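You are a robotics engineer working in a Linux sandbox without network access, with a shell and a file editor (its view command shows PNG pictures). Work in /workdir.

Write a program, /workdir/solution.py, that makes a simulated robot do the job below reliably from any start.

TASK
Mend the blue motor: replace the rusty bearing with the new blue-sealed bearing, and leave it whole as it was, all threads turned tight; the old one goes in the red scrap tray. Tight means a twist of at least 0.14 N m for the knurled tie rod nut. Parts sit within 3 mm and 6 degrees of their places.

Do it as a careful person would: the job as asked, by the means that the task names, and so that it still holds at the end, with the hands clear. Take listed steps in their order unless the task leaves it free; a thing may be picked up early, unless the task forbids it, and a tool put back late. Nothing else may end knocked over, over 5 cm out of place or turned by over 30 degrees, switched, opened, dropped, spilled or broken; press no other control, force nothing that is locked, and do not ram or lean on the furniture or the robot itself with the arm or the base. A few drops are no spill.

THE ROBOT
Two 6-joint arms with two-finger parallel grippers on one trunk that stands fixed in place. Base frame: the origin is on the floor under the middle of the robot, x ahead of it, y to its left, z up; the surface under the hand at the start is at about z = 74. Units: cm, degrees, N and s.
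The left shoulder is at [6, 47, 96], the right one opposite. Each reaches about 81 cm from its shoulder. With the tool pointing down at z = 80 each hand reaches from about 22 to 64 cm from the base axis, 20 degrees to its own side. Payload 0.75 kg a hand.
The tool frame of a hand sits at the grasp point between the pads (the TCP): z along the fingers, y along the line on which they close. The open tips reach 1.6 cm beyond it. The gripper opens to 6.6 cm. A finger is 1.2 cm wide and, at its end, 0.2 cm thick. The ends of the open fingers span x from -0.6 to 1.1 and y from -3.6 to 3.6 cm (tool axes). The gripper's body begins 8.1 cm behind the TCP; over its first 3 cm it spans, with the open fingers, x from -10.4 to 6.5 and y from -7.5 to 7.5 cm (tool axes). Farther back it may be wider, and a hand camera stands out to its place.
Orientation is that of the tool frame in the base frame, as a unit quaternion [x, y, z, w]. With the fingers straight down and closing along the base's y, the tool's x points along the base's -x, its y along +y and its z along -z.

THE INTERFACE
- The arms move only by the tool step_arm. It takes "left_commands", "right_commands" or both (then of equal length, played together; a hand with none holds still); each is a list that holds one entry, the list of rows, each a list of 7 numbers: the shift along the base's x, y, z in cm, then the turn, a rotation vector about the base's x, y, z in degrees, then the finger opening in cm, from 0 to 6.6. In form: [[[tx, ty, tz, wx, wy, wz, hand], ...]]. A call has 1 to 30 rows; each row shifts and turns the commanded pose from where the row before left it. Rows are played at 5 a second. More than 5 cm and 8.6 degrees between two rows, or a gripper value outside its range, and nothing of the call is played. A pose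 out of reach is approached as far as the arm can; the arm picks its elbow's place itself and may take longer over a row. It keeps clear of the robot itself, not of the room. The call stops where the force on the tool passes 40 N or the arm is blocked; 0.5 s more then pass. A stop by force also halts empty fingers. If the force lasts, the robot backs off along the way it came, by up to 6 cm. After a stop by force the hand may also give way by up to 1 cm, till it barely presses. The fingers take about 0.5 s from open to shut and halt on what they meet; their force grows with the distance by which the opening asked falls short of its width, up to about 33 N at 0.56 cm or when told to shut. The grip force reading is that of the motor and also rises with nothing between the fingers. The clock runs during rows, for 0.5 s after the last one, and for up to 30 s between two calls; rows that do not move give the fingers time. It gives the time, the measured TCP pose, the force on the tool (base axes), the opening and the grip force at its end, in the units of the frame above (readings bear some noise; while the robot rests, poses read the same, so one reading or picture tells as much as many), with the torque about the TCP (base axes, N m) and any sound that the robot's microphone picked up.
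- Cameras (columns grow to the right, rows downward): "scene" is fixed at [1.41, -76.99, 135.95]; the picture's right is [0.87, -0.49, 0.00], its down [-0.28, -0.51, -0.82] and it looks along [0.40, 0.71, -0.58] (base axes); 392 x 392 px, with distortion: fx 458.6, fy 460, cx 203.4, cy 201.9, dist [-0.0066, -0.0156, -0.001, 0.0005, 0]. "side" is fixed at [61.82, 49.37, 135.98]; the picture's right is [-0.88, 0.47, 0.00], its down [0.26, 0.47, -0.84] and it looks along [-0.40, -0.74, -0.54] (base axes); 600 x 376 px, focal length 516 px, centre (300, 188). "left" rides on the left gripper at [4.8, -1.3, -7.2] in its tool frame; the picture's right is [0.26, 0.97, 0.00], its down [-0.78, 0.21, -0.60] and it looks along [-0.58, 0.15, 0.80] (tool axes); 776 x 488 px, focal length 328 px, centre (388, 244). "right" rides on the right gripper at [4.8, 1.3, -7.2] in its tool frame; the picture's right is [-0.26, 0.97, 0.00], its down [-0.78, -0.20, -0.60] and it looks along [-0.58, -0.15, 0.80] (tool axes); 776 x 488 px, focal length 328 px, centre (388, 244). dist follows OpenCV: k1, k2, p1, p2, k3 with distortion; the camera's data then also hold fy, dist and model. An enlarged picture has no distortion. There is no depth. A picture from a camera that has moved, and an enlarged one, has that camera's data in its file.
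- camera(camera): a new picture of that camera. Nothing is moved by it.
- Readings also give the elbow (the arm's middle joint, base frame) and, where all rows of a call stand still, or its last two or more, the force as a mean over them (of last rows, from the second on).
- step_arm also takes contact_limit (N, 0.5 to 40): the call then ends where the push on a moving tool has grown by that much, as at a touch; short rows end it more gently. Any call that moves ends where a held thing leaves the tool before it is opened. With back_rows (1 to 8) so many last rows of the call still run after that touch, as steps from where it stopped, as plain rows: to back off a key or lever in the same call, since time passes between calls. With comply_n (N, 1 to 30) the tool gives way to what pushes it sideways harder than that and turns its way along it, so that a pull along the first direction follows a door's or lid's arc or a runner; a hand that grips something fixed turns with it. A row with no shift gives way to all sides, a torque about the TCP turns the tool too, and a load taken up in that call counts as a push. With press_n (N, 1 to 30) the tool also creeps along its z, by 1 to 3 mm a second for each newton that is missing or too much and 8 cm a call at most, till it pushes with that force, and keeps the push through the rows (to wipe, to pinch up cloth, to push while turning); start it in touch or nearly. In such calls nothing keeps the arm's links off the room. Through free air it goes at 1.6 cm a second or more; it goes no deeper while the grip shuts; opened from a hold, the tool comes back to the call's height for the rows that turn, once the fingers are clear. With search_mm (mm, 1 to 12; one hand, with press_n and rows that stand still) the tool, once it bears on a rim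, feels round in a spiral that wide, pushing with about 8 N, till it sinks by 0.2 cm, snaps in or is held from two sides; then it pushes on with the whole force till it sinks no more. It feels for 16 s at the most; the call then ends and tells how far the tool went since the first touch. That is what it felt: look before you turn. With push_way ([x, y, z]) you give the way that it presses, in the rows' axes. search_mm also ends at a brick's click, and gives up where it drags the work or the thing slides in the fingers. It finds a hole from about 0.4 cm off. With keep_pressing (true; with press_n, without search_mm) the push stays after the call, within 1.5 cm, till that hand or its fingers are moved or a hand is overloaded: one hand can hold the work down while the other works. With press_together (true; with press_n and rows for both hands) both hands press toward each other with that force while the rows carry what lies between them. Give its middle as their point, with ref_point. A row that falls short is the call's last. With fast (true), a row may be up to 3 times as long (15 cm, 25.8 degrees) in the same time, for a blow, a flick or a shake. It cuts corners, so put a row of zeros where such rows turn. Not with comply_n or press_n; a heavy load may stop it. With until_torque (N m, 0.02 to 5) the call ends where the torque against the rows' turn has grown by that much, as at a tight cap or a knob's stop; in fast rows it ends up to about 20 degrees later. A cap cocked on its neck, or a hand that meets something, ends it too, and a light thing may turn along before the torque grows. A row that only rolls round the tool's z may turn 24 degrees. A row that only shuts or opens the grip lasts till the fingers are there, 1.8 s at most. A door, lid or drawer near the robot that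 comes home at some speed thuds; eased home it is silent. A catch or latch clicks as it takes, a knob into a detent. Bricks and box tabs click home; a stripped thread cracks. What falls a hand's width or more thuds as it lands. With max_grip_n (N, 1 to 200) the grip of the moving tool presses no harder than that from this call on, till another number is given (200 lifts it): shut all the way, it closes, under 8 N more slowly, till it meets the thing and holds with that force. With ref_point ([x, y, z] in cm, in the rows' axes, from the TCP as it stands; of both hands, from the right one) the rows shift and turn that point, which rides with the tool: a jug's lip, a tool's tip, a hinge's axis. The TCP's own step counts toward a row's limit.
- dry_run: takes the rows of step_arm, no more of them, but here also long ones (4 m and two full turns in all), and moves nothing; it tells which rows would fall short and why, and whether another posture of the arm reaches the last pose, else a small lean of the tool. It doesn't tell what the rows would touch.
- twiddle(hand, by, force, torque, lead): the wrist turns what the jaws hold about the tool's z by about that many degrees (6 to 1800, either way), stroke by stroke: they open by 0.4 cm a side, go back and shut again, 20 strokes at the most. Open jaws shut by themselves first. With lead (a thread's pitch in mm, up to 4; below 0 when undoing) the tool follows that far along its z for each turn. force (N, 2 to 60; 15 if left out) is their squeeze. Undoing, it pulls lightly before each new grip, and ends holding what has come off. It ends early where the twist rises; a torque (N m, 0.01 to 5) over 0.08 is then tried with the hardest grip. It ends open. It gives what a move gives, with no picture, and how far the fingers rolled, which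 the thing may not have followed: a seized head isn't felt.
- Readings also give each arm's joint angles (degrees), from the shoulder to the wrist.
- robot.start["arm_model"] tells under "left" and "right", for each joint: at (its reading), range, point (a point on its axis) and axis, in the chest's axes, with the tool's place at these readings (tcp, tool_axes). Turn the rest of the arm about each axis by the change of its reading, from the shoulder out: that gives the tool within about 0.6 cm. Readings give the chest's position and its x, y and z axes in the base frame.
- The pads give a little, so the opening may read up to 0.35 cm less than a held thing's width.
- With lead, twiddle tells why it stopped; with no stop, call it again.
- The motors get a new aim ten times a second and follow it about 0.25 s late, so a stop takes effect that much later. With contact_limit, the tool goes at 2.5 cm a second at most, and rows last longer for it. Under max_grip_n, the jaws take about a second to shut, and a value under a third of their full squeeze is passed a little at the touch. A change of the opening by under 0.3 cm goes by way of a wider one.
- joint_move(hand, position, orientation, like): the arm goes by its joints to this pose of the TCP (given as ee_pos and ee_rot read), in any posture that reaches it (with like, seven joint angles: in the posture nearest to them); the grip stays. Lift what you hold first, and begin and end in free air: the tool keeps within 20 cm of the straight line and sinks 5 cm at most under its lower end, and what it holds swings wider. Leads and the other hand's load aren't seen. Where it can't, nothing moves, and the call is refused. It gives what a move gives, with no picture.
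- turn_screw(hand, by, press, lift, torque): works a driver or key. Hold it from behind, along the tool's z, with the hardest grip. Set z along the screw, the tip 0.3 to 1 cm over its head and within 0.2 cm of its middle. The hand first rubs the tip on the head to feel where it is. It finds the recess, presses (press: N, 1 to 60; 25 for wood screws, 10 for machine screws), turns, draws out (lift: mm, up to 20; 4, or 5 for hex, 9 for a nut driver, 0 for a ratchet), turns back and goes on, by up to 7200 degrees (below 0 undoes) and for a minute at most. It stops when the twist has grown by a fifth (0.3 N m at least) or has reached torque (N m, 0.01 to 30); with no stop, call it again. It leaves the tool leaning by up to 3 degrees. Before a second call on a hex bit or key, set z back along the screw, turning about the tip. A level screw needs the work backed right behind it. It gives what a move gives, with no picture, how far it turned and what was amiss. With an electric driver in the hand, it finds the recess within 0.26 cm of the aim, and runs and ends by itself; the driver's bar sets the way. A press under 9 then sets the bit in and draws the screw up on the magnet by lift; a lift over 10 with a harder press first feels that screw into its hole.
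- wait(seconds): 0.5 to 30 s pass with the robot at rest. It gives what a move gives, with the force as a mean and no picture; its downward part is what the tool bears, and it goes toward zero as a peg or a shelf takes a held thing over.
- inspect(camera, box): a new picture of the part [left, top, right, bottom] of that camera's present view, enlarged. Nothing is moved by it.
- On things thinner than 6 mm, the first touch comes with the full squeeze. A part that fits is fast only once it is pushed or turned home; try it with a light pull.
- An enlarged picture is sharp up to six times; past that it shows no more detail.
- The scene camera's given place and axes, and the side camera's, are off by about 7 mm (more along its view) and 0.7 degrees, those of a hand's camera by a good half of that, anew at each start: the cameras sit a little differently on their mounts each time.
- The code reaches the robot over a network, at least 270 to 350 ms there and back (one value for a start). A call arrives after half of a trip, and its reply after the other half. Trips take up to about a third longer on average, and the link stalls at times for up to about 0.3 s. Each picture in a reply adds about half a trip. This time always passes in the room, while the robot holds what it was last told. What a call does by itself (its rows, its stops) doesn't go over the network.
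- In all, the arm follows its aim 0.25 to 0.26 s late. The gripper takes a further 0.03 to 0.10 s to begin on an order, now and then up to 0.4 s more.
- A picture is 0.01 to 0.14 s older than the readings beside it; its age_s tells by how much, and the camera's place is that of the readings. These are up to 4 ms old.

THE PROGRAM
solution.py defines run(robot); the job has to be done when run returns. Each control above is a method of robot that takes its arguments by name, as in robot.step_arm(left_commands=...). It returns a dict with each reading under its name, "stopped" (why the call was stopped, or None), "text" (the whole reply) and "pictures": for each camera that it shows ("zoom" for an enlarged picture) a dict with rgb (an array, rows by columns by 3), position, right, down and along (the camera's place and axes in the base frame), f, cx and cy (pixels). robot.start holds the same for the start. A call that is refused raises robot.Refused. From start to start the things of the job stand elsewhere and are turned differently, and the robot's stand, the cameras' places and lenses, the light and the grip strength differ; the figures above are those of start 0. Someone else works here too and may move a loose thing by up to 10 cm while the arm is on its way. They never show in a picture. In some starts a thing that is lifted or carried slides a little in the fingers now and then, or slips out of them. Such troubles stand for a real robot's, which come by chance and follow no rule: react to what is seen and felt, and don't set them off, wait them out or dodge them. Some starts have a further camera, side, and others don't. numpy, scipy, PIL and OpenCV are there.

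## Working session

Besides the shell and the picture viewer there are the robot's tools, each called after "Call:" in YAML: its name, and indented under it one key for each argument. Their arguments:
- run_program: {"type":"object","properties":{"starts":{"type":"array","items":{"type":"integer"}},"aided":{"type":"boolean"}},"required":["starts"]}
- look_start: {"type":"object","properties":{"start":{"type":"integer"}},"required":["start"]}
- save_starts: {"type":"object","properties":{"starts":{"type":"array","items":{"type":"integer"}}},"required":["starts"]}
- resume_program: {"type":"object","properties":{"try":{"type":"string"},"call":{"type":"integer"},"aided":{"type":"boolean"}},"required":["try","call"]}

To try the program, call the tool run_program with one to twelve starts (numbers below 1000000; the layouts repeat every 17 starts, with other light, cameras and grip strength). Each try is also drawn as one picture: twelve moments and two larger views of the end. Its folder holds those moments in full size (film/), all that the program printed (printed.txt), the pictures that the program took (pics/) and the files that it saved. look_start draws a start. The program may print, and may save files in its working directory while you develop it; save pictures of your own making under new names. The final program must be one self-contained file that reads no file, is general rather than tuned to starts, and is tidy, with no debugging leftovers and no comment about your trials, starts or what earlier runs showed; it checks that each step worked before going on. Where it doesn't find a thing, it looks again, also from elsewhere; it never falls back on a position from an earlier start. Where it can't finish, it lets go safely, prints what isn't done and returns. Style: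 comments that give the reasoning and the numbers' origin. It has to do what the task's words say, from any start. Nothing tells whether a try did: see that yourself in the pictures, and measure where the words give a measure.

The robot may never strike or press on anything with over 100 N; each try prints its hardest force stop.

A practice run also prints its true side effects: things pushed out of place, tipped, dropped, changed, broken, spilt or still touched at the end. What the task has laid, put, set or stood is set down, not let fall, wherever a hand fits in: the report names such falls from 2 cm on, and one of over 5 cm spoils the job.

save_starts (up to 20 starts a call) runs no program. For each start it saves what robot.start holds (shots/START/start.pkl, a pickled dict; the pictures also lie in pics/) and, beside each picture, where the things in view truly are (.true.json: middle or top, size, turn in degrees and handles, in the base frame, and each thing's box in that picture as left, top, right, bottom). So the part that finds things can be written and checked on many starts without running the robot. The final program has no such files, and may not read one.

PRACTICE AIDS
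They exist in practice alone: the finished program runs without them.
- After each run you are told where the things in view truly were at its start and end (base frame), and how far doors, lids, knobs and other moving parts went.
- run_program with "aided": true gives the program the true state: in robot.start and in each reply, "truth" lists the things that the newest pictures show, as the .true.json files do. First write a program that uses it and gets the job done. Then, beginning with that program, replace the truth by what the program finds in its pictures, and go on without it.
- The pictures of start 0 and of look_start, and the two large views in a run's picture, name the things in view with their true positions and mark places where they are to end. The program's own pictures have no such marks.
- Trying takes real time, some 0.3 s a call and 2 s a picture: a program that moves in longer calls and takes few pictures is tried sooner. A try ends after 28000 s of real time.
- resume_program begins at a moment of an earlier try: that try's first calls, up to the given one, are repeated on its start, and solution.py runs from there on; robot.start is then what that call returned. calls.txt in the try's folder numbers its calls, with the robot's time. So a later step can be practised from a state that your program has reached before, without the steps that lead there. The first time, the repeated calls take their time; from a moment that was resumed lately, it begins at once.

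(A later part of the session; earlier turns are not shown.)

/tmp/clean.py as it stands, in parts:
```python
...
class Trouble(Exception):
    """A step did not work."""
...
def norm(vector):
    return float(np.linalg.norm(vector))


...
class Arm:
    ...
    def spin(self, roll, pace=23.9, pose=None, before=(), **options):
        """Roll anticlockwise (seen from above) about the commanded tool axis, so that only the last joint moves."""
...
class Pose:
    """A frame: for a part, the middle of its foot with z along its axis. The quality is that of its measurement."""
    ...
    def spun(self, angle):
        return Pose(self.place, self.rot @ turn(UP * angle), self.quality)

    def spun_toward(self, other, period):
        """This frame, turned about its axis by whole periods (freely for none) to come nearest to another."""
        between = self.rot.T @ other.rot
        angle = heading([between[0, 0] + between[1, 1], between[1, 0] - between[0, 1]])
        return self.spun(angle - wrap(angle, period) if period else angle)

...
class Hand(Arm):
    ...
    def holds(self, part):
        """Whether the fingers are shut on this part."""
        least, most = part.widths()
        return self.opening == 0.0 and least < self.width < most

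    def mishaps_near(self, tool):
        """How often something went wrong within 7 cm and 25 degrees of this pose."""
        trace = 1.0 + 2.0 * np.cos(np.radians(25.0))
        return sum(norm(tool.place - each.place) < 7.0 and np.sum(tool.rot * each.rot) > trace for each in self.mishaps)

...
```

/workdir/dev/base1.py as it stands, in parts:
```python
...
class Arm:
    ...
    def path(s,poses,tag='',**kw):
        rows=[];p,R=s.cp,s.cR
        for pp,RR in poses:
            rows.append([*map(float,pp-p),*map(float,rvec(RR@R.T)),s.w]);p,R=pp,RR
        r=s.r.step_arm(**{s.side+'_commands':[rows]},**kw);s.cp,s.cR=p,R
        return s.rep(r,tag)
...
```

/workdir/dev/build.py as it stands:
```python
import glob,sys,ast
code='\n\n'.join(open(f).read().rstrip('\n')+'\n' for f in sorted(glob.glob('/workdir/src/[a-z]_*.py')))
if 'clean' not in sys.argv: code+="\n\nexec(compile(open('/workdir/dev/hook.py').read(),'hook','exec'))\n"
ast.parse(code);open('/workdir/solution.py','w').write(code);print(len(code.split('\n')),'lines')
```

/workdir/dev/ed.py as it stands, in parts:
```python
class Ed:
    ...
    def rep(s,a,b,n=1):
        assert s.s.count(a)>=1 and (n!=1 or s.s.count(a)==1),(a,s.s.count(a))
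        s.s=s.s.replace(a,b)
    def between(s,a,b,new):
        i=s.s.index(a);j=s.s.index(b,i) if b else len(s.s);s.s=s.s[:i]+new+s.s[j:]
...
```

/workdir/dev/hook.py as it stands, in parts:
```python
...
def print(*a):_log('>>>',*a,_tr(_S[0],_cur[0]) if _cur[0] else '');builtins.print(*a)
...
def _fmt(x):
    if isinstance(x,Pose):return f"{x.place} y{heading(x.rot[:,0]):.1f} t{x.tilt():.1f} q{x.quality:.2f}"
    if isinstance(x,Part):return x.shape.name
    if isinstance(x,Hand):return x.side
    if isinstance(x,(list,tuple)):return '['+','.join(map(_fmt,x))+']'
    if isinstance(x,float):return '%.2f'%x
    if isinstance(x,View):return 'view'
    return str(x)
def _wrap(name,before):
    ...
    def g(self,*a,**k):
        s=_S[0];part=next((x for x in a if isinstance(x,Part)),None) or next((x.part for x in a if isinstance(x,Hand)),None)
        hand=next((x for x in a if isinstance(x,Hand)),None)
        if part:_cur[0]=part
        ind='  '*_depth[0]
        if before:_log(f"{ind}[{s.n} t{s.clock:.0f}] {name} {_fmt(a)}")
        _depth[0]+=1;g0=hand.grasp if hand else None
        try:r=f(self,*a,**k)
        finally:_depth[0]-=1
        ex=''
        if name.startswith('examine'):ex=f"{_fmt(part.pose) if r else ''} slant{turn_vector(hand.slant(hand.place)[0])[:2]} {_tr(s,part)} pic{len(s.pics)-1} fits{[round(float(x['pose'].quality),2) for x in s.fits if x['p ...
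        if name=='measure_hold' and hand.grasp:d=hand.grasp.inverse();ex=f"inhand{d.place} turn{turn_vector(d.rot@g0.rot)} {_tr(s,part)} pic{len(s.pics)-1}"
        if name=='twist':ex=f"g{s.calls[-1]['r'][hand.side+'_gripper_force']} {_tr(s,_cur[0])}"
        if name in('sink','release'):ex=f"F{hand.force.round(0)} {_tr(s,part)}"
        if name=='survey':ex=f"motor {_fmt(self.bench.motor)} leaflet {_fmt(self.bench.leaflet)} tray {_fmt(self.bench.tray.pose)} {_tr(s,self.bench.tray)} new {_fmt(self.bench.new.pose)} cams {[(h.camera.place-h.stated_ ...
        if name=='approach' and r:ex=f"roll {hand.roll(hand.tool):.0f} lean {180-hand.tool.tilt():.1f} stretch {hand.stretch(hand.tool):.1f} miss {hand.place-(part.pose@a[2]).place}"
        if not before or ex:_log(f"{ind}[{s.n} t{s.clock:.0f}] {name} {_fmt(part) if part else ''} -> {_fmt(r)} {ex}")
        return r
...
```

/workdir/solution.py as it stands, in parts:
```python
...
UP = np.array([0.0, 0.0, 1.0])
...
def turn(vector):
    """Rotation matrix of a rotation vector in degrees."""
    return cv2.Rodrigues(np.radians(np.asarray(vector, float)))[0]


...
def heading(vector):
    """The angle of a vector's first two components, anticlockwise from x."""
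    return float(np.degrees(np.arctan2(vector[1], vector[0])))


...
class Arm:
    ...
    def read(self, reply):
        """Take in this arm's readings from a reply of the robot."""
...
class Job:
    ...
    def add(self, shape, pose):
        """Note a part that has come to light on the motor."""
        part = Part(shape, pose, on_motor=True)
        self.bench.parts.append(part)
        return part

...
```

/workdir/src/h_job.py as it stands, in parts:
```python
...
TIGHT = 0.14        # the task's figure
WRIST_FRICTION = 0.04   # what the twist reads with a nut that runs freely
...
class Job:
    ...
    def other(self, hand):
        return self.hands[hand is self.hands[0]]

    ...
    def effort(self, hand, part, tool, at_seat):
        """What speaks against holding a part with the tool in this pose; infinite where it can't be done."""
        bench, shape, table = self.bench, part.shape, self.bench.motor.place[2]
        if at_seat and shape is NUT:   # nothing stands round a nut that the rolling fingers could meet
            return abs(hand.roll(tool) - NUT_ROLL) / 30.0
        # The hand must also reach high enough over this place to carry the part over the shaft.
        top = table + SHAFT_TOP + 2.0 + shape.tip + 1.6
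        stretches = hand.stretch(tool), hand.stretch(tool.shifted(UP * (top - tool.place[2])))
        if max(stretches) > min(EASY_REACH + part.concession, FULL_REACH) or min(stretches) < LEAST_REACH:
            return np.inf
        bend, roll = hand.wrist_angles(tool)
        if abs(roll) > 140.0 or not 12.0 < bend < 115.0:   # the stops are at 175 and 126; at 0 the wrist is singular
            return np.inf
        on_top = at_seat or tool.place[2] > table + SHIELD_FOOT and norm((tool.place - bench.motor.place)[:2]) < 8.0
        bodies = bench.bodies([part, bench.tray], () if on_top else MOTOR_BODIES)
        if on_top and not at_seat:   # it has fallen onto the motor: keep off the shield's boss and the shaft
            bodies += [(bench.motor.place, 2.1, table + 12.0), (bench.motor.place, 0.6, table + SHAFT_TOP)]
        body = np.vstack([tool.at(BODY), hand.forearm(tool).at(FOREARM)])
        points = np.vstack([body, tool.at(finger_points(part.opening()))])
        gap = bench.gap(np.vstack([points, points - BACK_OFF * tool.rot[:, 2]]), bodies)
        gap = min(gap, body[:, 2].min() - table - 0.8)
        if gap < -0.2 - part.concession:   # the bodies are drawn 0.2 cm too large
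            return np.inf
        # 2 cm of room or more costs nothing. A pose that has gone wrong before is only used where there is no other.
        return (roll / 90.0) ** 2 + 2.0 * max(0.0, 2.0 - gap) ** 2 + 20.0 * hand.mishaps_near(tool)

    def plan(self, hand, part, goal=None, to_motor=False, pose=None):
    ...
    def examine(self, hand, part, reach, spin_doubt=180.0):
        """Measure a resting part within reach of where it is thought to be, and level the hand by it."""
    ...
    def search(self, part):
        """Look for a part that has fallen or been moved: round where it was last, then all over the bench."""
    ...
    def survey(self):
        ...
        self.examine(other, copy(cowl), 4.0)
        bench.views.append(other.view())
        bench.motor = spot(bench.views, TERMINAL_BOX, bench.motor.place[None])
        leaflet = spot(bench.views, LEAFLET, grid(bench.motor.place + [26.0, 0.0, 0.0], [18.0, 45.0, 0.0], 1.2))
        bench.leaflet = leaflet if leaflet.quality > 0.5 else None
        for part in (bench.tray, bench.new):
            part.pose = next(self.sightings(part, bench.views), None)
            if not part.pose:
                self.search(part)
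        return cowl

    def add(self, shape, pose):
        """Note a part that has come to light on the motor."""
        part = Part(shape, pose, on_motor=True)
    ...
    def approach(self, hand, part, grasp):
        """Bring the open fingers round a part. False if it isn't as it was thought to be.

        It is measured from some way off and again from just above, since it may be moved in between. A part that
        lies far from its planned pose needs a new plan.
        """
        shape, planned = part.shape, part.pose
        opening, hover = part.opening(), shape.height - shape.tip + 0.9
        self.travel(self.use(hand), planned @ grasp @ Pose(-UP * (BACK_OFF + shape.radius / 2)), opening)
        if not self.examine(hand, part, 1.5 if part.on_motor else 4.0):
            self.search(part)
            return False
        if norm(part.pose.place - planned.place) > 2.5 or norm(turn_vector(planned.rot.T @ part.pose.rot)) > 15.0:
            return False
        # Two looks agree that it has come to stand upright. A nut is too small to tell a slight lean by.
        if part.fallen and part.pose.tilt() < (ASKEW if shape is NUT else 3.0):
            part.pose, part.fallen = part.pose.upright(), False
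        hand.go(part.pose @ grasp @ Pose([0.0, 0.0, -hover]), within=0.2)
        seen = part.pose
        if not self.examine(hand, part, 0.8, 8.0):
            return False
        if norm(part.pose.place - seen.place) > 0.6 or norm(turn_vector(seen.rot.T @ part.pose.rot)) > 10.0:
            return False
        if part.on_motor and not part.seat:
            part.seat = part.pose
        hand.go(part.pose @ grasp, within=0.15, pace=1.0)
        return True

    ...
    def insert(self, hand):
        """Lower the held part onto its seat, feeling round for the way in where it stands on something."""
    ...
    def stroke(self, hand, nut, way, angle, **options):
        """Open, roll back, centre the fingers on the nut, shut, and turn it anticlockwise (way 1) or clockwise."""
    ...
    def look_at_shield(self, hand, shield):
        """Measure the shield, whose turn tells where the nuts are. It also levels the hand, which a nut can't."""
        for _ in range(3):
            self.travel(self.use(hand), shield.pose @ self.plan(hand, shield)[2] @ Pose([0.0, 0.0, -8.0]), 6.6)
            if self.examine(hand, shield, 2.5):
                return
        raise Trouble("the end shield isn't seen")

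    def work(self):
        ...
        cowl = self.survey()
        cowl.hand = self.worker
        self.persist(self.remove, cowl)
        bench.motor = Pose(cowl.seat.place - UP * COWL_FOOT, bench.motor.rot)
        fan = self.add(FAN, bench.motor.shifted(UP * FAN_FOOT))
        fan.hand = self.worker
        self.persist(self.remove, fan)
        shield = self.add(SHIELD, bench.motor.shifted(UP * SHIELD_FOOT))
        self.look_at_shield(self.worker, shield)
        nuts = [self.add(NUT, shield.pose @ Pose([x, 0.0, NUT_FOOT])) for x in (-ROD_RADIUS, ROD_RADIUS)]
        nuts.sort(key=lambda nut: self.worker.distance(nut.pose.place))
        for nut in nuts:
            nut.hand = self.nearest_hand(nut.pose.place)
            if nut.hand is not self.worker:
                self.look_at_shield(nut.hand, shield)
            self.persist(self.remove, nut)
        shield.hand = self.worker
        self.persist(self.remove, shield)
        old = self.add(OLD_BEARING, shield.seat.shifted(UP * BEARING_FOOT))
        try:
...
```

```bash
cd /workdir && cp -r src src_041 && python3 - <<'E'
import sys;sys.path.insert(0,'/workdir/dev')
from ed import Ed
with Ed('src/h_job.py') as e:
    e.between("        seated = False\n","        nut.started = False\n        raise Trouble(\"the nut doesn't get tight\")","""        seated = False
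        for _ in range(12):
            self.stroke(hand, nut, -1, 0.0)
            # The reading swings as the pads ride over the knurls, and the nut keeps the highest twist that it got.
            # Twice the wrist's usual friction is aimed at, as that varies; a weak grip may slip before.
            twist, wanted = 0.0, TIGHT + 2 * WRIST_FRICTION if seated else TIGHT - 0.02
            for _ in range(3 if seated else 11):   # eleven steps are the wrist's travel in one grip
                hand.spin(-14.0 if seated else -23.9)
                nut.undone, twist = max(0.0, nut.undone - 23.9), max(twist, hand.torque[2])
                if twist > wanted:
                    break
            if seated and twist >= TIGHT + WRIST_FRICTION and hand.holds(nut):
                return
            seated = twist > TIGHT - 0.02
""")
E
grep -n -A32 "def screw_on" src/h_job.py; cat dev/ed.py
```

```text
603:    def screw_on(self, hand, nut):
604-        """Long strokes while the seat is sure to be far, then short steps till the twist is there.
605-
606-        A long stroke on a seated nut would make the fingers walk off it. The twist counts only when it comes in a
607-        fresh grip, after a first rise, since a nut that is gripped off centre can make the reading rise as well.
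608-        """
609-        if not nut.started:
610-            nut.undone, nut.started, nut.free = THREAD, True, False
611-        while nut.undone > STROKE + 100.0:   # lightly gripped, and at first pressed down so that the thread takes
612-            self.stroke(hand, nut, -1, STROKE, push=-6.0 * UP * (nut.undone > THREAD - 2 * STROKE), squeeze=12.0)
613-        seated = False
614-        for _ in range(12):
615-            self.stroke(hand, nut, -1, 0.0)
616-            # The reading swings as the pads ride over the knurls, and the nut keeps the highest twist that it got.
617-            # Twice the wrist's usual friction is aimed at, as that varies; a weak grip may slip before.
618-            twist, wanted = 0.0, TIGHT + 2 * WRIST_FRICTION if seated else TIGHT - 0.02
619-            for _ in range(3 if seated else 11):   # eleven steps are the wrist's travel in one grip
620-                hand.spin(-14.0 if seated else -23.9)
621-                nut.undone, twist = max(0.0, nut.undone - 23.9), max(twist, hand.torque[2])
622-                if twist > wanted:
623-                    break
624-            if seated and twist >= TIGHT + WRIST_FRICTION and hand.holds(nut):
625-                return
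626-            seated = twist > TIGHT - 0.02
627-        nut.started = False
628-        raise Trouble("the nut doesn't get tight")
629-
630-    # ---- parts that have fallen over
631-
632-    def locate(self, part):
633-        """See to it that a part's place is known, and that it can be taken from above."""
634-        for _ in range(10):
635-            part.pinched = False
class Ed:
    def __init__(s,p):s.p='/workdir/'+p;s.s=open(s.p).read()
    def rep(s,a,b,n=1):
        assert s.s.count(a)>=1 and (n!=1 or s.s.count(a)==1),(a,s.s.count(a))
        s.s=s.s.replace(a,b)
    def between(s,a,b,new):
        i=s.s.index(a);j=s.s.index(b,i) if b else len(s.s);s.s=s.s[:i]+new+s.s[j:]
    def __enter__(s):return s
    def __exit__(s,t,*a):
        if t is None:open(s.p,'w').write(s.s)
```

```bash
cd /workdir && python3 - <<'E'
import sys;sys.path.insert(0,'/workdir/dev')
from ed import Ed
with Ed('src/h_job.py') as e:
    e.rep("""        # 2 cm of room or more costs nothing. A pose that has gone wrong before is only used where there is no other.
        return (roll / 90.0) ** 2 + 2.0 * max(0.0, 2.0 - gap) ** 2 + 20.0 * hand.mishaps_near(tool)
""","""        # 2 cm of room or more costs nothing. Off the seats, a pose that has gone wrong before comes after all others.
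        return (roll / 90.0) ** 2 + 2.0 * max(0.0, 2.0 - gap) ** 2 + 20.0 * hand.mishaps_near(tool) * (not at_seat)
""")
    e.rep("""            self.search(part)
            return False
        if norm(part.pose.place - planned.place) > 2.5""","""            self.search(part)
            if norm(part.pose.place - planned.place) < 2.5:   # it is there, but doesn't show well from that side
                hand.mishaps.append(planned @ grasp)
            return False
        if norm(part.pose.place - planned.place) > 2.5""")
    e.rep("""        if not self.examine(hand, part, 0.8, 8.0):
            return False
        if norm(part.pose.place - seen.place)""","""        if not self.examine(hand, part, 0.8, 8.0):
            hand.mishaps.append(seen @ grasp)
            return False
        if norm(part.pose.place - seen.place)""")
    e.rep("""        self.look_at_shield(self.worker, shield)
        nuts = [""","""        self.look_at_shield(self.worker, shield)
        # The terminal box gave the motor's turn only roughly; it lies a quarter turn from the tie rods.
        bench.motor = Pose(bench.motor.place, shield.pose.spun(90.0).spun_toward(bench.motor, 180.0).rot)
        nuts = [""")
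with Ed('dev/hook.py') as e:
    e.rep("""        if name=='twist':""","""        if name=='release':ex+=f" motor {_fmt(self.bench.motor)}"
        if name=='twist':""")
    e.rep("""if name in('sink','release'):ex=f"F""","""if name in('sink','release'):ex+=f" F""")
E
sed -n 1,262p src/e_shapes.py
```

```text
# ==================== The things of the job

@dataclass(eq=False)
class Shape:
    """What a kind of thing looks like and how it is held. Heights count from its foot."""

    name: str
    radius: float
    height: float
    tone: tuple                  # weights of the colours' logarithms that make it stand out by 1 or more
    outline: tuple               # pairs of points, just inside and just outside
    spins: tuple = (0.0,)        # turns at which the outline is tried
    rim: np.ndarray = None       # the edges that are fitted first
    details: np.ndarray = None   # the other round edges
    marks: np.ndarray = None     # the edges that show its turn
    period: float = 0.0          # the marks repeat after so many degrees
    solids: tuple = ()           # what hides edges
    grain: float = 0.012         # how rough its edges are
    body: tuple = ()             # cylinders (radius, foot, top) that give its edges whichever way round it lies
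    holes: tuple = ()            # rings (radius, height) in their ends
    width: float = 0.0           # the opening read when it is held
    tip: float = 0.0             # height of the fingertips over its foot when it is held
    bite: float = 0.33           # the tool's x on its axis: the middle of the pads
    entry: float = 0.0           # height over its seat at which its foot meets the motor
    play: float = 0.2            # how far off its seat's axis it may come and still enter
    clicks: bool = False         # it snaps onto its seat
    levels: float = 0.0          # doubt of the tilt that a fit gives; 0 where it is too small to level by

    def middle(self, pose):
        return pose.at(UP * self.height / 2)

    def rise(self, tilt):
        """How much higher its middle lies at this tilt than when it stands on an end."""
        return UP * (self.radius - self.height / 2) * (UPSET < tilt < 180.0 - UPSET)

    def stray(self):
        """How far a fallen part may lie from where it was put, or from where its outline was spotted."""
        return max(2.0, 0.7 * self.radius)

    def lowest(self, pose):
        return min(pose.at(circle(radius, end, 24))[:, 2].min() for radius, *ends in self.body for end in ends)

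    def grasp(self, yaw, lean):
        """The tool in the part's frame. It leans only about the closing line, so the pads lie flat."""
        # The pads bite 1.1 cm beyond the TCP; the tips end at 1.6 cm, between x = -0.11 and 0.84.
        rot = leaning(yaw, lean)
        bite = rot @ [self.bite, 0.0, 1.1]
        lowest = min(rot[2] @ [x, 0.0, 1.6] for x in (-0.11, 0.84))
        return Pose([-bite[0], -bite[1], self.tip - lowest], rot)


# Quality of a fit. Half of the edges are enough for a part where it is expected; clutter can give that much
# too, so a part that was lost has to do better.
SEEN, SURE = 0.5, 0.63
UPSET = 55.0   # tilted further than this, a part has fallen over, and no hand takes it from above as usual


def round_outline(*rings, count=16):
    """Pairs of points on rings, each ring given as (radius on the thing, radius off it, height)."""
    return tuple(np.vstack([circle(ring_[k], ring_[2], count) for ring_ in rings]) for k in (0, 1))


def straight_outline(corners, margin, count):
    """Pairs of points along the sides between these corners, which run anticlockwise round a flat face."""
    corners, pairs = np.array(corners, float), []
    normal = np.cross(corners[1] - corners[0], corners[2] - corners[1])
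    for start, end in zip(corners, corners[1:]):
        out = np.cross(end - start, normal)
        points = start + np.linspace(0.15, 0.85, count)[:, None] * (end - start)
        pairs.append([points - margin * out / norm(out), points + margin * out / norm(out)])
    return tuple(np.concatenate(pairs, axis=1))


# Blue, with a grille of rings and twelve bars. Too wide for the gripper, so it is held by the knob in its middle.
COWL = Shape(
    "cowl", 6.15, 7.8, (-1.7, 0.0, 1.7), round_outline((5.5, 6.7, 6.4)),
    rim=ring(6.0, 6.46, -BLUE, FAR),
    details=np.vstack([ring(4.96, 6.24, BLUE, NEAR)]
                      + [ring(radius - 0.116, 6.5, BLUE, NEAR, 36) for radius in (2.32, 3.015, 3.71, 4.405)]
                      + [ring(radius + 0.116, 6.5, -BLUE, FAR, 36) for radius in (2.32, 3.015, 3.71, 4.405)]),
    marks=spokes(2.67, 4.06, 0.26, 6.5, -BLUE, range(0, 360, 30), 3), period=30.0, solids=((1.65, 6.3, 7.8),),
    body=((6.1, 0.0, 6.35), (1.65, 6.35, 7.7)), holes=((5.9, 0.0), (5.05, 6.46)),
    width=3.28, tip=6.65, entry=6.0, clicks=True, levels=0.4)
# Cream, with eight blades. It is held by its hub, above the blades.
FAN = Shape(
    "fan", 4.8, 2.7, (3.0, 3.0, -6.0), round_outline((4.2, 5.4, 0.3)),
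    rim=np.vstack([ring(4.77, 0.33, -YELLOW, FAR), ring(4.77, 0.12, -YELLOW, NEAR)]),
    details=np.vstack([ring(1.185, 2.65, ANY, FAR, 24), ring(1.2, 2.65, -BRIGHT, NEAR, 24)]),
    marks=spokes(2.3, 4.4, 0.19, 1.4, -BRIGHT, range(0, 360, 45)), period=45.0, solids=((1.15, 0.0, 2.6),),
    body=((4.77, 0.1, 0.3), (1.2, 0.3, 2.65)), holes=((0.52, 0.1),),
    width=2.23, tip=1.55, entry=2.1, clicks=True, levels=0.5)
# Brass: a knurled head on a narrower hub. Its axis is kept near the tool's, about which the wrist rolls.
NUT = Shape(
    "nut", 1.1, 2.05, (-2.5, 5.0, -2.5), round_outline((0.7, 1.5, 1.9), count=12),
    rim=np.vstack([ring(1.075, 1.96, -YELLOW, FAR, 71), ring(1.075, 0.96, -YELLOW, NEAR, 71)]),
    details=np.vstack([ring(0.317, 2.0, ANY, BOTH, 36), ring(1.045, 2.0, ANY, NEAR, 71)]), grain=0.025,
    body=((0.63, 0.0, 1.0), (1.07, 1.0, 2.0)), holes=((0.317, 0.0), (0.317, 2.0)),
    width=2.07, tip=0.75, bite=0.1, entry=1.35, play=0.12)
# Light metal, with six ribs and a hole for each tie rod. It is held by the boss over the bearing.
SHIELD = Shape(
    "end shield", 5.6, 2.0, (2.0, 2.0, 2.0), round_outline((5.2, 6.0, 0.55), (1.3, 0.4, 1.9)),
    rim=np.vstack([ring(5.62, 0.58, ANY, FAR), ring(5.62, 0.0, ANY, NEAR)]),
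    details=np.vstack([ring(2.088, 1.93, ANY, FAR), ring(2.0, 1.93, ANY, NEAR), ring(0.767, 1.93, BRIGHT, NEAR, 24)]),
    marks=np.vstack([spokes(2.5, 4.8, 0.345, 0.65, BRIGHT, (50, 90, 130, 230, 270, 310))]
                    + [ring(0.333, 0.58, BRIGHT, count=12, middle=(x, 0.0)) for x in (-4.5, 4.5)]),
    period=180.0, solids=((1.95, 0.0, 1.85),),
    body=((5.62, 0.0, 0.58), (2.05, 0.58, 1.93)), holes=((1.62, 0.0),),
    width=4.12, tip=0.85, entry=5.0, levels=0.4)
# The bearings are told apart by their seals: rust red against blue. They are held by the outer ring.
OLD_BEARING = Shape(
    "rusty bearing", 1.6, 1.0, (3.0, -3.0, 0.0), round_outline((1.15, 2.1, 0.9), (1.15, 0.2, 0.9), count=12),
    rim=np.vstack([ring(1.6, 0.93, ANY, FAR), ring(1.6, 0.0, ANY, NEAR)]),
    details=np.vstack([ring(1.4, 0.9, BRIGHT), ring(0.837, 0.9, -BRIGHT), ring(0.603, 0.9, ANY, NEAR)]),
    body=((1.6, 0.0, 1.0),), width=3.04, tip=0.2, entry=4.6, levels=1.0)
NEW_BEARING = Shape(
    "new bearing", 1.6, 1.0, (-1.25, -1.25, 2.5), round_outline((1.1, 1.8, 0.9), (1.1, 0.4, 0.9), count=12),
    rim=np.vstack([ring(1.372, 0.88, -BLUE), ring(0.85, 0.88, BLUE)]),
    details=np.vstack([ring(1.6, 0.93, ANY, FAR), ring(1.6, 0.0, ANY, NEAR), ring(0.6, 0.88, ANY, NEAR)]),
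    body=((1.6, 0.0, 1.0),), width=3.04, tip=0.2, entry=4.6, levels=0.8)
BEARINGS = (OLD_BEARING, NEW_BEARING)
# The ring of copper windings in the open motor; its frame is that of the bearing on the shaft.
STATOR = Shape(
    "open motor", 4.5, 0.1, (3.0, -3.0, 0.0), round_outline((3.5, 4.8, -0.6), (3.0, 1.85, -0.8)),
    rim=ring(4.23, -0.5, BRIGHT, count=72), details=ring(2.17, -0.7, -BRIGHT), solids=((0.55, -0.4, 4.2),))
# These three are only found by their outlines: the red tray of 12 by 10 cm, the whole motor, and the face of the
# leaflet that stands aslant behind it, which the hands must keep off.
TRAY = Shape(
    "scrap tray", 7.8, 3.0, (1.3, -1.3, 0.0),
    straight_outline([(6, 5, 3), (-6, 5, 3), (-6, -5, 3), (6, -5, 3), (6, 5, 3)], 0.9, 4), tuple(range(0, 180, 12)))
MOTOR = Shape("motor", 9.5, 17.4, (-1.7, 0.0, 1.7),
              round_outline((4.5, 8.0, 16.0), (4.5, 8.0, 11.0), (4.5, 8.5, 5.0), count=12))
# The motor's terminal box tells its turn: there is blue on that side of the housing, and none on the opposite one.
BOX_POINTS = np.array(list(product([8.0], (-2.7, 0.0, 2.7), (4.0, 6.0, 7.8))))
TERMINAL_BOX = replace(MOTOR, outline=(BOX_POINTS, BOX_POINTS * [-1.0, -1.0, 1.0]), spins=tuple(range(0, 360, 4)))
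LEAFLET = Shape(
    "leaflet", 23.0, 26.5, (3.2, 1.5, -2.2),
    straight_outline([(5.5, 21, 26.5), (-9.4, 21, 0), (-9.4, -21, 0), (5.5, -21, 26.5)], 1.8, 8),
    tuple(range(-36, 37, 4)))


def spot(views, shape, places):
    """The place and turn at which a shape's outline stands out most."""
    best = Pose(places[0], quality=0.0)
    for spin in shape.spins:
        rot = turn(UP * spin)
        score = scan(views, shape.tone, shape.outline[0] @ rot.T, shape.outline[1] @ rot.T, places)
        if score.max() > best.quality:
            best = Pose(places[np.argmax(score)], rot, float(score.max()))
    return best


def on_rim(bearing):
    """A bearing that stands on its rim, for spotting: points up through its middle against a ring round them."""
    return replace(bearing, outline=(np.linspace(0.3 * UP, 2.9 * UP, 12), circle(2.6, 1.6, 12)))


def scan_step(shape):
    """A third of the width of a shape's outline: with places this close, one of them has the edge within it."""
    return norm(shape.outline[0][0] - shape.outline[1][0]) / 3


def fit_shape(view, shape, guess, tilt_doubt, spin_doubt, solids=()):
    """A part's pose from a rough one: first by its rim, then by all its edges."""
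    solids = shape.solids + tuple(solids)
    yaw_doubt = 12.0 if guess.tilt() > UPSET else 0.1   # round edges show the yaw only of a part on its side
    rough = fit_edges(view, shape.rim, solids, guess, tilt_doubt, yaw_doubt, 1.5 * scan_step(shape), 2 * shape.grain)
    edges = np.vstack([shape.rim, shape.details])
    pose = fit_edges(view, edges, solids, Pose(rough.place, guess.rot if tilt_doubt < 1 else rough.rot),
                     tilt_doubt, yaw_doubt, 0.25, shape.grain)
    reach = min(spin_doubt, shape.period / 2)
    # No round for a part without marks; two where the turn is sought widely, as the first also betters the place.
    for _ in range(int(np.ceil(reach / 50.0))):
        pose = best_spin(view, shape.marks, solids, pose, np.arange(-reach, reach, 1.0))
        pose = fit_edges(view, np.vstack([edges, shape.marks]), solids, pose, tilt_doubt, 3.0, 0.15, shape.grain)
    return pose


def best_fit(poses):
    """The best of these fits; they are made in turn till one is clearly right."""
    best = Pose(np.zeros(3), quality=-1.0)
    for pose in poses:
        best = max(best, pose, key=lambda each: each.quality)
        if best.quality > SURE:
            break
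    return best


NUT_TILTS = (0.0, 66.0, 90.0, 180.0)        # a nut rests on its hub, on both rims, on its knurl or on its head
LEANING_TILTS = (0.0, 15.0, 32.0, 50.0)     # a part that leans on something; a fit bridges these gaps
UPSET_TILTS = (90.0, 125.0, 160.0, 180.0)   # a wide part on its side, leaning, on knob and rim, or on its knob


def by_body(shape, tilt):
    """Whether a part at this tilt is fitted by its bare body. A bearing shows a face either way round."""
    return shape is NUT or tilt > UPSET and shape not in BEARINGS


def body_edges(view, shape, pose):
    """The edges that this picture shows of a part that lies any way round, and which of them form its outline."""
    eye, edges = pose.inverse().at(view.place), []
    for radius, foot, top in shape.body:
        for height, way in ((foot, -1.0), (top, 1.0)):
            if not any(wider > radius and height in ends for wider, *ends in shape.body):   # an inner corner is faint
                edges.append(ring(radius, height, count=int(48 * radius / shape.radius)))
                edges[-1][:, 8] = way * (way * (eye[2] - height) < 0)   # where the end faces away, so does outward
        for side in (-1, 1) if top - foot > 0.5 else ():   # the two lines along which the view grazes the cylinder
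            out = turn(UP * (heading(eye) + side * np.degrees(np.arccos(min(1.0, radius / norm(eye[:2]))))))[:, 0]
            count = max(2, int(9 * (top - foot) / shape.radius))
            edges.append(line(radius * out + UP * (foot + 0.1), radius * out + UP * (top - 0.1), out, count=count))
    edges = np.vstack(edges + [ring(*hole, count=20) for hole in shape.holes])
    edges = edges[~hidden(edges[:, :3], eye, [(radius - 0.04, foot, top) for radius, foot, top in shape.body])]
    # Just beside the outline, the line of sight passes the part. Only there is the change of colour known.
    outline = ~hidden(2 * (edges[:, :3] + 0.05 * edges[:, 6:9]) - eye, eye, shape.body)
    edges[outline, 9:12] = shape.rim[0, 9:12]
    return edges, outline


def body_outline(view, shape, pose):
    """Pairs of points either side of the outline."""
    edges, outline = body_edges(view, shape, pose)
    middle = UP * shape.height / 2
    points = edges[outline][::4, :3] - middle
    return [middle + points * (1.0 + side * 1.1 * scan_step(shape) / shape.radius) for side in (-1, 1)]


def fit_tilted(view, shape, pose, tilt_doubt):
    """A part's pose from a rough one, where it need not be upright."""
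    if not by_body(shape, pose.tilt()):
        return fit_shape(view, shape, fit_shape(view, shape, pose, tilt_doubt, 0.0), tilt_doubt / 2, 180.0)
    # The outline comes first: from afar, the edges within it would be taken for one another.
    for reach in np.geomspace(max(0.4, shape.radius / 5), 0.25, 3):
        edges, outline = body_edges(view, shape, pose)
        pose = fit_edges(view, edges[outline], (), pose, tilt_doubt, 12.0, reach, 0.025)
    grain = max(0.025, shape.radius / 150)   # cylinders are only a rough model of the larger parts
    return fit_edges(view, body_edges(view, shape, pose)[0], (), pose, tilt_doubt, 12.0, 0.15, grain)


def fit_fallen(view, shape, middles, tilts, tilt_doubt):
    """The pose of a part that may have fallen over; stood up, its middle would be near one of these places."""
    guesses = []
    for tilt in tilts:
        tries = []
        for way in np.arange(0.0, 360.0, 20.0) if tilt % 180 else [0.0]:
            rot = turn(turn(UP * way) @ [0.0, tilt, 0.0])
            feet = middles + shape.rise(tilt) - rot[:, 2] * shape.height / 2
            rough = Pose(feet.mean(axis=0), rot)
            inner, outer = body_outline(view, shape, rough) if by_body(shape, tilt) else shape.outline
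            score = scan([view], shape.tone, inner @ rot.T, outer @ rot.T, feet)
            tries.append(Pose(feet[np.argmax(score)], rot, score.max()))
        guesses += sorted(tries, key=lambda pose: -pose.quality)[:5]
    fits = [fit_tilted(view, shape, guess, tilt_doubt) for guess in guesses]
    # A wrong tilt can fit well at a wrong depth, so a middle off the expected heights counts against it.
    best = max(fits, key=lambda fit: fit.quality
               - 0.2 * np.abs(middles + shape.rise(fit.tilt()) - shape.middle(fit))[:, 2].min())
    if shape in BEARINGS and best.tilt() > 82.0:   # on its rim it shows its face aslant, which blurs the fine edges
        best.quality += 0.1
    # On its head, a nut shows all the edges of an upright one and fits about as well as that. An upright one lacks
    # the hub's edges, a third of them. So between these two, the one on its head is given a lead.
    on_end = [fit for fit in fits if abs(fit.rot[2, 2]) > 0.95]
    if shape is NUT and best in on_end:
        return max(on_end, key=lambda fit: fit.quality + 0.1 * (fit.tilt() > 90.0))
    return best
```

```bash
cd /workdir && python3 dev/build.py clean && awk 'length>120{print FILENAME": "FNR}' solution.py; grep -n -i -E "\b(trial|start [0-9]|run [0-9]|earlier run|debug|todo|open\(|pickle|truth)" solution.py; python3 - <<'E'
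import ast,re,collections
s=open('/workdir/solution.py').read();t=ast.parse(s)
names=collections.Counter(re.findall(r'[A-Za-z_][A-Za-z_0-9]*',s))
defs=set()
for n in ast.walk(t):
    if isinstance(n,(ast.FunctionDef,ast.ClassDef)):defs.add(n.name)
    if isinstance(n,ast.Name) and isinstance(n.ctx,ast.Store):defs.add(n.id)
    if isinstance(n,ast.Attribute) and isinstance(n.ctx,ast.Store):defs.add(n.attr)
    if isinstance(n,ast.arg):defs.add(n.arg)
print('once:',[d for d in defs if names[d]<2])
exec(s)
for sy in(90.4,-89,92):
    for my in(-12,28,170):
        m=Pose([1,2,74],turn(UP*my));sh=Pose([1,2,84],turn(UP*sy))
        print(sy,my,round(heading(sh.spun(90.0).spun_toward(m,180.0).rot[:,0]),1),end=' | ')
E
```

```text
1866 lines
once: ['__matmul__']
90.4 -12 0.4 | 90.4 28 0.4 | 90.4 170 -179.6 | -89 -12 1.0 | -89 28 1.0 | -89 170 -179.0 | 92 -12 2.0 | 92 28 2.0 | 92 170 -178.0 | 
```

```bash
cd /workdir && cp solution.py solution_042_clean.py.bak && python3 dev/build.py
```

```text
1869 lines
```

Call:
run_program:
  starts: [203,204,205,206,207,208,209,210,211,212,213,214]
  aided: true

```text
start 203: the program ran to its end; ended at 1046 s after 506 calls; force stops 0; side effects: none; picture: runs/042_start203/film.png
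truly, at the start (base frame, cm): blue-sealed bearing middle [41.0, -4.0, 74.5], turned 106.0 degrees; cream fan middle [47.0, 10.0, 88.3], turned -90.0 degrees; blue fan cowl middle [47.0, 10.0, 87.5], turned -90.0 degrees; scrap top [41.3, -16.7, 74.4], turned 167.0 degrees; red scrap tray middle [41.3, -16.7, 75.5], turned 167.0 degrees
truly, at the end (base frame, cm): blue-sealed bearing middle [47.0, 10.0, 84.9], turned 72.0 degrees; end shield middle [47.0, 10.0, 85.0], turned -89.0 degrees; knurled tie rod nut middle [47.0, 14.5, 85.6], turned -23.0 degrees; knurled tie rod nut middle [47.0, 5.5, 85.6], turned -74.0 degrees; cream fan middle [47.0, 10.0, 88.3], turned -90.0 degrees; blue fan cowl middle [47.0, 10.0, 87.5], turned -90.0 degrees; rusty bearing middle [42.0, -16.3, 74.9], turned -82.0 degrees; scrap top [41.3, -16.7, 74.4], turned 167.0 degrees; red scrap tray middle [41.3, -16.7, 75.5], turned 167.0 degrees
Trying to remove the cowl: the left arm was stopped: stopped in row 10 (left hand): the held thing left the tool; the commanded pose is now the measured one
The motor is mended.

start 204: the program ran to its end; ended at 1210 s after 587 calls; force stops 0; side effects: none; picture: runs/042_start204/film.png
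truly, at the start (base frame, cm): blue-sealed bearing middle [46.6, -11.9, 74.5], turned -38.0 degrees; end shield middle [37.0, 0.0, 85.0], turned -90.0 degrees; knurled tie rod nut middle [37.0, 4.5, 85.6], turned -90.0 degrees; cream fan middle [37.0, 0.0, 88.3], turned -90.0 degrees; blue fan cowl middle [37.0, 0.0, 87.5], turned -90.0 degrees; scrap top [32.5, -24.1, 74.4], turned 73.0 degrees; red scrap tray middle [32.5, -24.1, 75.5], turned 73.0 degrees; leaflet middle [64.3, -22.3, 87.3], turned -95.0 degrees
truly, at the end (base frame, cm): blue-sealed bearing middle [37.0, 0.0, 84.9], turned -5.0 degrees; end shield middle [37.0, 0.1, 85.0], turned -90.0 degrees; knurled tie rod nut middle [37.0, 4.5, 85.6], turned -145.0 degrees; knurled tie rod nut middle [37.0, -4.5, 85.6], turned 10.0 degrees; cream fan middle [37.0, 0.0, 88.3], turned -180.0 degrees; blue fan cowl middle [37.0, 0.0, 87.5], turned -90.0 degrees; rusty bearing middle [32.7, -24.1, 74.9], turned -172.0 degrees; scrap top [32.8, -23.8, 74.4], turned 73.0 degrees; red scrap tray middle [32.8, -23.8, 75.5], turned 73.0 degrees; leaflet middle [64.3, -22.3, 87.3], turned -95.0 degrees
Trying to remove the fan: the left arm was stopped: stopped in row 10 (left hand): the held thing left the tool; the commanded pose is now the measured one
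Trying to remove the nut: the left arm was stopped: stopped in row 10 (left hand): the held thing left the tool; the commanded pose is now the measured one
Trying to remove the nut: the nut has left the fingers
Trying to remove the nut: the right arm was stopped: stopped in row 1 (right hand): the held thing left the tool; the commanded pose is now the measured one
The motor is mended.

start 205: the program ran to its end; ended at 1031 s after 504 calls; force stops 0; side effects: none; picture: runs/042_start205/film.png
truly, at the start (base frame, cm): blue-sealed bearing middle [41.8, -0.6, 74.5], turned 129.0 degrees; cream fan middle [42.0, 15.0, 88.3], turned -90.0 degrees; blue fan cowl middle [42.0, 15.0, 87.5], turned -90.0 degrees; scrap top [35.5, -13.6, 74.4], turned -121.0 degrees; red scrap tray middle [35.5, -13.6, 75.5], turned -121.0 degrees
truly, at the end (base frame, cm): blue-sealed bearing middle [42.0, 15.0, 84.9], turned -146.0 degrees; end shield middle [42.1, 15.0, 85.0], turned -90.0 degrees; knurled tie rod nut middle [42.0, 19.5, 85.6], turned -47.0 degrees; cream fan middle [42.0, 15.0, 88.3], turned -90.0 degrees; blue fan cowl middle [42.0, 15.0, 87.5], turned -90.0 degrees; rusty bearing middle [35.4, -13.3, 74.9], turned -57.0 degrees; scrap top [35.5, -13.5, 74.4], turned -122.0 degrees; red scrap tray middle [35.5, -13.5, 75.5], turned -122.0 degrees
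The motor is mended.

start 206: the program ran to its end; ended at 1001 s after 483 calls; force stops 0; side effects: none; picture: runs/042_start206/film.png
truly, at the start (base frame, cm): blue-sealed bearing middle [38.3, 0.1, 74.5], turned 3.0 degrees; end shield middle [37.0, 15.0, 85.0], turned -90.0 degrees; knurled tie rod nut middle [37.0, 19.5, 85.6], turned -90.0 degrees; knurled tie rod nut middle [37.0, 10.5, 85.6], turned -90.0 degrees; cream fan middle [37.0, 15.0, 88.3], turned -90.0 degrees; blue fan cowl middle [37.0, 15.0, 87.5], turned -90.0 degrees; scrap top [33.8, -16.3, 74.4], turned -65.0 degrees; red scrap tray middle [33.8, -16.3, 75.5], turned -65.0 degrees
truly, at the end (base frame, cm): blue-sealed bearing middle [37.0, 15.0, 84.9], turned 2.0 degrees; end shield middle [37.0, 15.0, 85.0], turned -90.0 degrees; knurled tie rod nut middle [37.0, 19.5, 85.6], turned -68.0 degrees; knurled tie rod nut middle [37.0, 10.5, 85.6], turned -62.0 degrees; cream fan middle [37.0, 15.0, 88.3], turned -90.0 degrees; blue fan cowl middle [37.0, 15.0, 87.5], turned -90.0 degrees; scrap top [33.8, -16.3, 74.4], turned -65.0 degrees; red scrap tray middle [33.8, -16.3, 75.5], turned -65.0 degrees
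The motor is mended.

start 207: the program ran to its end; ended at 1044 s after 515 calls; force stops 0; side effects: none; picture: runs/042_start207/film.png
truly, at the start (base frame, cm): blue-sealed bearing middle [28.6, -4.4, 74.5], turned -165.0 degrees; end shield middle [42.0, 0.0, 85.0], turned -90.0 degrees; knurled tie rod nut middle [42.0, 4.5, 85.6], turned -90.0 degrees; cream fan middle [42.0, 0.0, 88.3], turned -90.0 degrees; blue fan cowl middle [42.0, 0.0, 87.5], turned -90.0 degrees; scrap top [32.2, -21.1, 74.4], turned -104.0 degrees; red scrap tray middle [32.2, -21.1, 75.5], turned -104.0 degrees
truly, at the end (base frame, cm): blue-sealed bearing middle [42.0, 0.0, 84.9], turned -180.0 degrees; end shield middle [42.1, 0.0, 85.0], turned -90.0 degrees; knurled tie rod nut middle [42.0, -4.5, 85.6], turned -53.0 degrees; cream fan middle [42.0, 0.0, 88.3], turned -90.0 degrees; blue fan cowl middle [42.0, 0.0, 87.5], turned -90.0 degrees; rusty bearing middle [31.9, -20.6, 74.9], turned -135.0 degrees; scrap top [32.2, -21.1, 74.4], turned -104.0 degrees; red scrap tray middle [32.2, -21.1, 75.5], turned -104.0 degrees
The motor is mended.

start 208: the program ran to its end; ended at 1087 s after 555 calls; force stops 0; side effects: none; picture: runs/042_start208/film.png
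truly, at the start (base frame, cm): blue-sealed bearing middle [36.7, -2.2, 74.5], turned -157.0 degrees; cream fan middle [47.0, 10.0, 88.3], turned -90.0 degrees; blue fan cowl middle [47.0, 10.0, 87.5], turned -90.0 degrees; scrap top [50.3, -20.9, 74.4], turned -116.0 degrees; red scrap tray middle [50.3, -20.9, 75.5], turned -116.0 degrees
truly, at the end (base frame, cm): blue-sealed bearing middle [47.0, 10.0, 84.9], turned -147.0 degrees; end shield middle [47.0, 10.1, 85.0], turned -89.0 degrees; knurled tie rod nut middle [47.0, 14.5, 85.6], turned -31.0 degrees; knurled tie rod nut middle [47.0, 5.5, 85.6], turned 170.0 degrees; cream fan middle [47.0, 10.0, 88.3], turned -90.0 degrees; blue fan cowl middle [47.0, 10.0, 87.5], turned -90.0 degrees; rusty bearing middle [50.8, -21.0, 74.9], turned 172.0 degrees; scrap top [50.3, -20.9, 74.4], turned -116.0 degrees; red scrap tray middle [50.3, -20.9, 75.5], turned -116.0 degrees
The motor is mended.

start 209: the program ran to its end; ended at 1004 s after 494 calls; force stops 0; side effects: none; picture: runs/042_start209/film.png
truly, at the start (base frame, cm): blue-sealed bearing middle [30.8, -3.1, 74.5], turned 103.0 degrees; end shield middle [37.0, 10.0, 85.0], turned -90.0 degrees; knurled tie rod nut middle [37.0, 14.5, 85.6], turned -90.0 degrees; knurled tie rod nut middle [37.0, 5.5, 85.6], turned -90.0 degrees; cream fan middle [37.0, 10.0, 88.3], turned -90.0 degrees; blue fan cowl middle [37.0, 10.0, 87.5], turned -90.0 degrees; scrap top [33.7, -24.9, 74.4], turned -69.0 degrees; red scrap tray middle [33.7, -24.9, 75.5], turned -69.0 degrees; leaflet middle [65.5, -3.4, 87.3], turned -80.0 degrees
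truly, at the end (base frame, cm): end shield middle [37.0, 10.0, 85.0], turned -90.0 degrees; knurled tie rod nut middle [37.0, 5.5, 85.6], turned -63.0 degrees; cream fan middle [37.0, 10.0, 88.3], turned -90.0 degrees; blue fan cowl middle [37.0, 10.0, 87.5], turned -91.0 degrees; rusty bearing middle [33.2, -25.1, 74.9], turned 78.0 degrees; scrap top [33.7, -24.8, 74.4], turned -69.0 degrees; red scrap tray middle [33.7, -24.8, 75.5], turned -69.0 degrees
The motor is mended.

start 210: the program ran to its end; ended at 1043 s after 491 calls; force stops 0; side effects: none; picture: runs/042_start210/film.png
truly, at the start (base frame, cm): blue-sealed bearing middle [34.1, -11.3, 74.5], turned 104.0 degrees; cream fan middle [42.0, 10.0, 88.3], turned -90.0 degrees; blue fan cowl middle [42.0, 10.0, 87.5], turned -90.0 degrees; scrap top [40.6, -24.7, 74.4], turned -94.0 degrees; red scrap tray middle [40.6, -24.7, 75.5], turned -94.0 degrees; leaflet middle [63.4, -10.4, 87.3], turned -87.0 degrees
truly, at the end (base frame, cm): blue-sealed bearing middle [42.0, 10.0, 84.9], turned 121.0 degrees; end shield middle [42.0, 10.1, 85.0], turned -89.0 degrees; knurled tie rod nut middle [42.0, 14.5, 85.6], turned -67.0 degrees; knurled tie rod nut middle [42.0, 5.5, 85.6], turned -39.0 degrees; cream fan middle [42.0, 10.0, 88.3], turned -90.0 degrees; blue fan cowl middle [42.0, 10.0, 87.5], turned -90.0 degrees; rusty bearing middle [40.8, -25.1, 74.9], turned 173.0 degrees; scrap top [40.6, -24.7, 74.4], turned -94.0 degrees; red scrap tray middle [40.6, -24.7, 75.5], turned -94.0 degrees
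The motor is mended.

start 211: the program ran to its end; ended at 1088 s after 518 calls; force stops 0; side effects: none; picture: runs/042_start211/film.png
truly, at the start (base frame, cm): blue-sealed bearing middle [44.3, -5.1, 74.5], turned 143.0 degrees; end shield middle [37.0, 10.0, 85.0], turned -90.0 degrees; knurled tie rod nut middle [37.0, 5.5, 85.6], turned -90.0 degrees; cream fan middle [37.0, 10.0, 88.3], turned -90.0 degrees; blue fan cowl middle [37.0, 10.0, 87.5], turned -90.0 degrees; scrap top [39.4, -21.9, 74.4], turned -124.0 degrees; red scrap tray middle [39.4, -21.9, 75.5], turned -124.0 degrees; leaflet middle [62.5, -17.4, 87.3], turned -98.0 degrees
truly, at the end (base frame, cm): blue-sealed bearing middle [37.0, 10.0, 84.9], turned 163.0 degrees; end shield middle [37.0, 10.0, 85.0], turned -90.0 degrees; knurled tie rod nut middle [37.0, 14.5, 85.6], turned 84.0 degrees; cream fan middle [37.0, 10.0, 88.3], turned -90.0 degrees; blue fan cowl middle [37.0, 10.0, 87.5], turned -90.0 degrees; rusty bearing middle [39.3, -21.2, 74.9], turned 177.0 degrees; scrap top [39.4, -21.9, 74.4], turned -124.0 degrees; red scrap tray middle [39.4, -21.9, 75.5], turned -124.0 degrees; leaflet middle [62.5, -17.4, 87.3], turned -98.0 degrees
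Trying to fit the nut: the left arm was stopped: stopped in row 1 (left hand): the held thing left the tool; the commanded pose is now the measured one
The motor is mended.

start 212: the program ran to its end; ended at 969 s after 475 calls; force stops 0; side effects: none; picture: runs/042_start212/film.png
truly, at the start (base frame, cm): blue-sealed bearing middle [24.7, 2.3, 74.5], turned 5.0 degrees; end shield middle [37.0, 10.0, 85.0], turned -90.0 degrees; knurled tie rod nut middle [37.0, 14.5, 85.6], turned -90.0 degrees; knurled tie rod nut middle [37.0, 5.5, 85.6], turned -90.0 degrees; cream fan middle [37.0, 10.0, 88.3], turned -90.0 degrees; blue fan cowl middle [37.0, 10.0, 87.5], turned -90.0 degrees; scrap top [33.6, -11.6, 74.4], turned 55.0 degrees; red scrap tray middle [33.6, -11.6, 75.5], turned 55.0 degrees; leaflet middle [62.5, -22.9, 87.3], turned -101.0 degrees
truly, at the end (base frame, cm): blue-sealed bearing middle [37.0, 10.0, 84.9], turned 142.0 degrees; end shield middle [37.0, 10.0, 85.0], turned -90.0 degrees; knurled tie rod nut middle [37.0, 14.5, 85.6], turned -57.0 degrees; knurled tie rod nut middle [37.0, 5.5, 85.6], turned -65.0 degrees; cream fan middle [37.0, 10.0, 88.3], turned -90.0 degrees; blue fan cowl middle [37.0, 10.0, 87.5], turned -90.0 degrees; rusty bearing middle [33.4, -11.3, 74.9], turned 178.0 degrees; scrap top [33.6, -11.6, 74.4], turned 55.0 degrees; red scrap tray middle [33.6, -11.6, 75.5], turned 55.0 degrees; leaflet middle [62.5, -22.9, 87.3], turned -101.0 degrees
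The motor is mended.

start 213: the program ran to its end; ended at 1094 s after 522 calls; force stops 0; side effects: none; picture: runs/042_start213/film.png
truly, at the start (base frame, cm): blue-sealed bearing middle [43.5, -6.8, 74.5], turned 105.0 degrees; cream fan middle [47.0, 10.0, 88.3], turned -90.0 degrees; blue fan cowl middle [47.0, 10.0, 87.5], turned -90.0 degrees; scrap top [31.6, -17.0, 74.4], turned -102.0 degrees; red scrap tray middle [31.6, -17.0, 75.5], turned -102.0 degrees
truly, at the end (base frame, cm): blue-sealed bearing middle [47.0, 10.0, 84.9], turned 102.0 degrees; end shield middle [47.0, 10.0, 85.0], turned -90.0 degrees; knurled tie rod nut middle [47.0, 14.5, 85.6], turned -94.0 degrees; knurled tie rod nut middle [47.0, 5.5, 85.6], turned -32.0 degrees; cream fan middle [47.0, 10.0, 88.3], turned -90.0 degrees; blue fan cowl middle [47.0, 10.0, 87.5], turned -90.0 degrees; rusty bearing middle [31.4, -17.2, 74.9], turned -170.0 degrees; scrap top [31.6, -17.0, 74.4], turned -102.0 degrees; red scrap tray middle [31.6, -17.0, 75.5], turned -102.0 degrees
The motor is mended.

start 214: the program ran to its end; ended at 1044 s after 499 calls; force stops 0; side effects: none; picture: runs/042_start214/film.png
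truly, at the start (base frame, cm): blue-sealed bearing middle [29.2, 12.2, 74.5], turned -115.0 degrees; cream fan middle [42.0, 5.0, 88.3], turned -90.0 degrees; blue fan cowl middle [42.0, 5.0, 87.5], turned -90.0 degrees; scrap top [36.8, -26.5, 74.4], turned -123.0 degrees; red scrap tray middle [36.8, -26.5, 75.5], turned -123.0 degrees
truly, at the end (base frame, cm): blue-sealed bearing middle [42.0, 5.0, 84.9], turned -85.0 degrees; end shield middle [42.0, 5.0, 85.0], turned -90.0 degrees; knurled tie rod nut middle [42.0, 9.5, 85.6], turned -45.0 degrees; knurled tie rod nut middle [42.0, 0.5, 85.6], turned -82.0 degrees; cream fan middle [42.0, 5.0, 88.3], turned -90.0 degrees; blue fan cowl middle [42.0, 5.0, 87.5], turned -90.0 degrees; rusty bearing middle [36.6, -26.0, 74.9], turned 168.0 degrees; scrap top [36.8, -26.5, 74.4], turned -123.0 degrees; red scrap tray middle [36.8, -26.5, 75.5], turned -123.0 degrees
The motor is mended.
```

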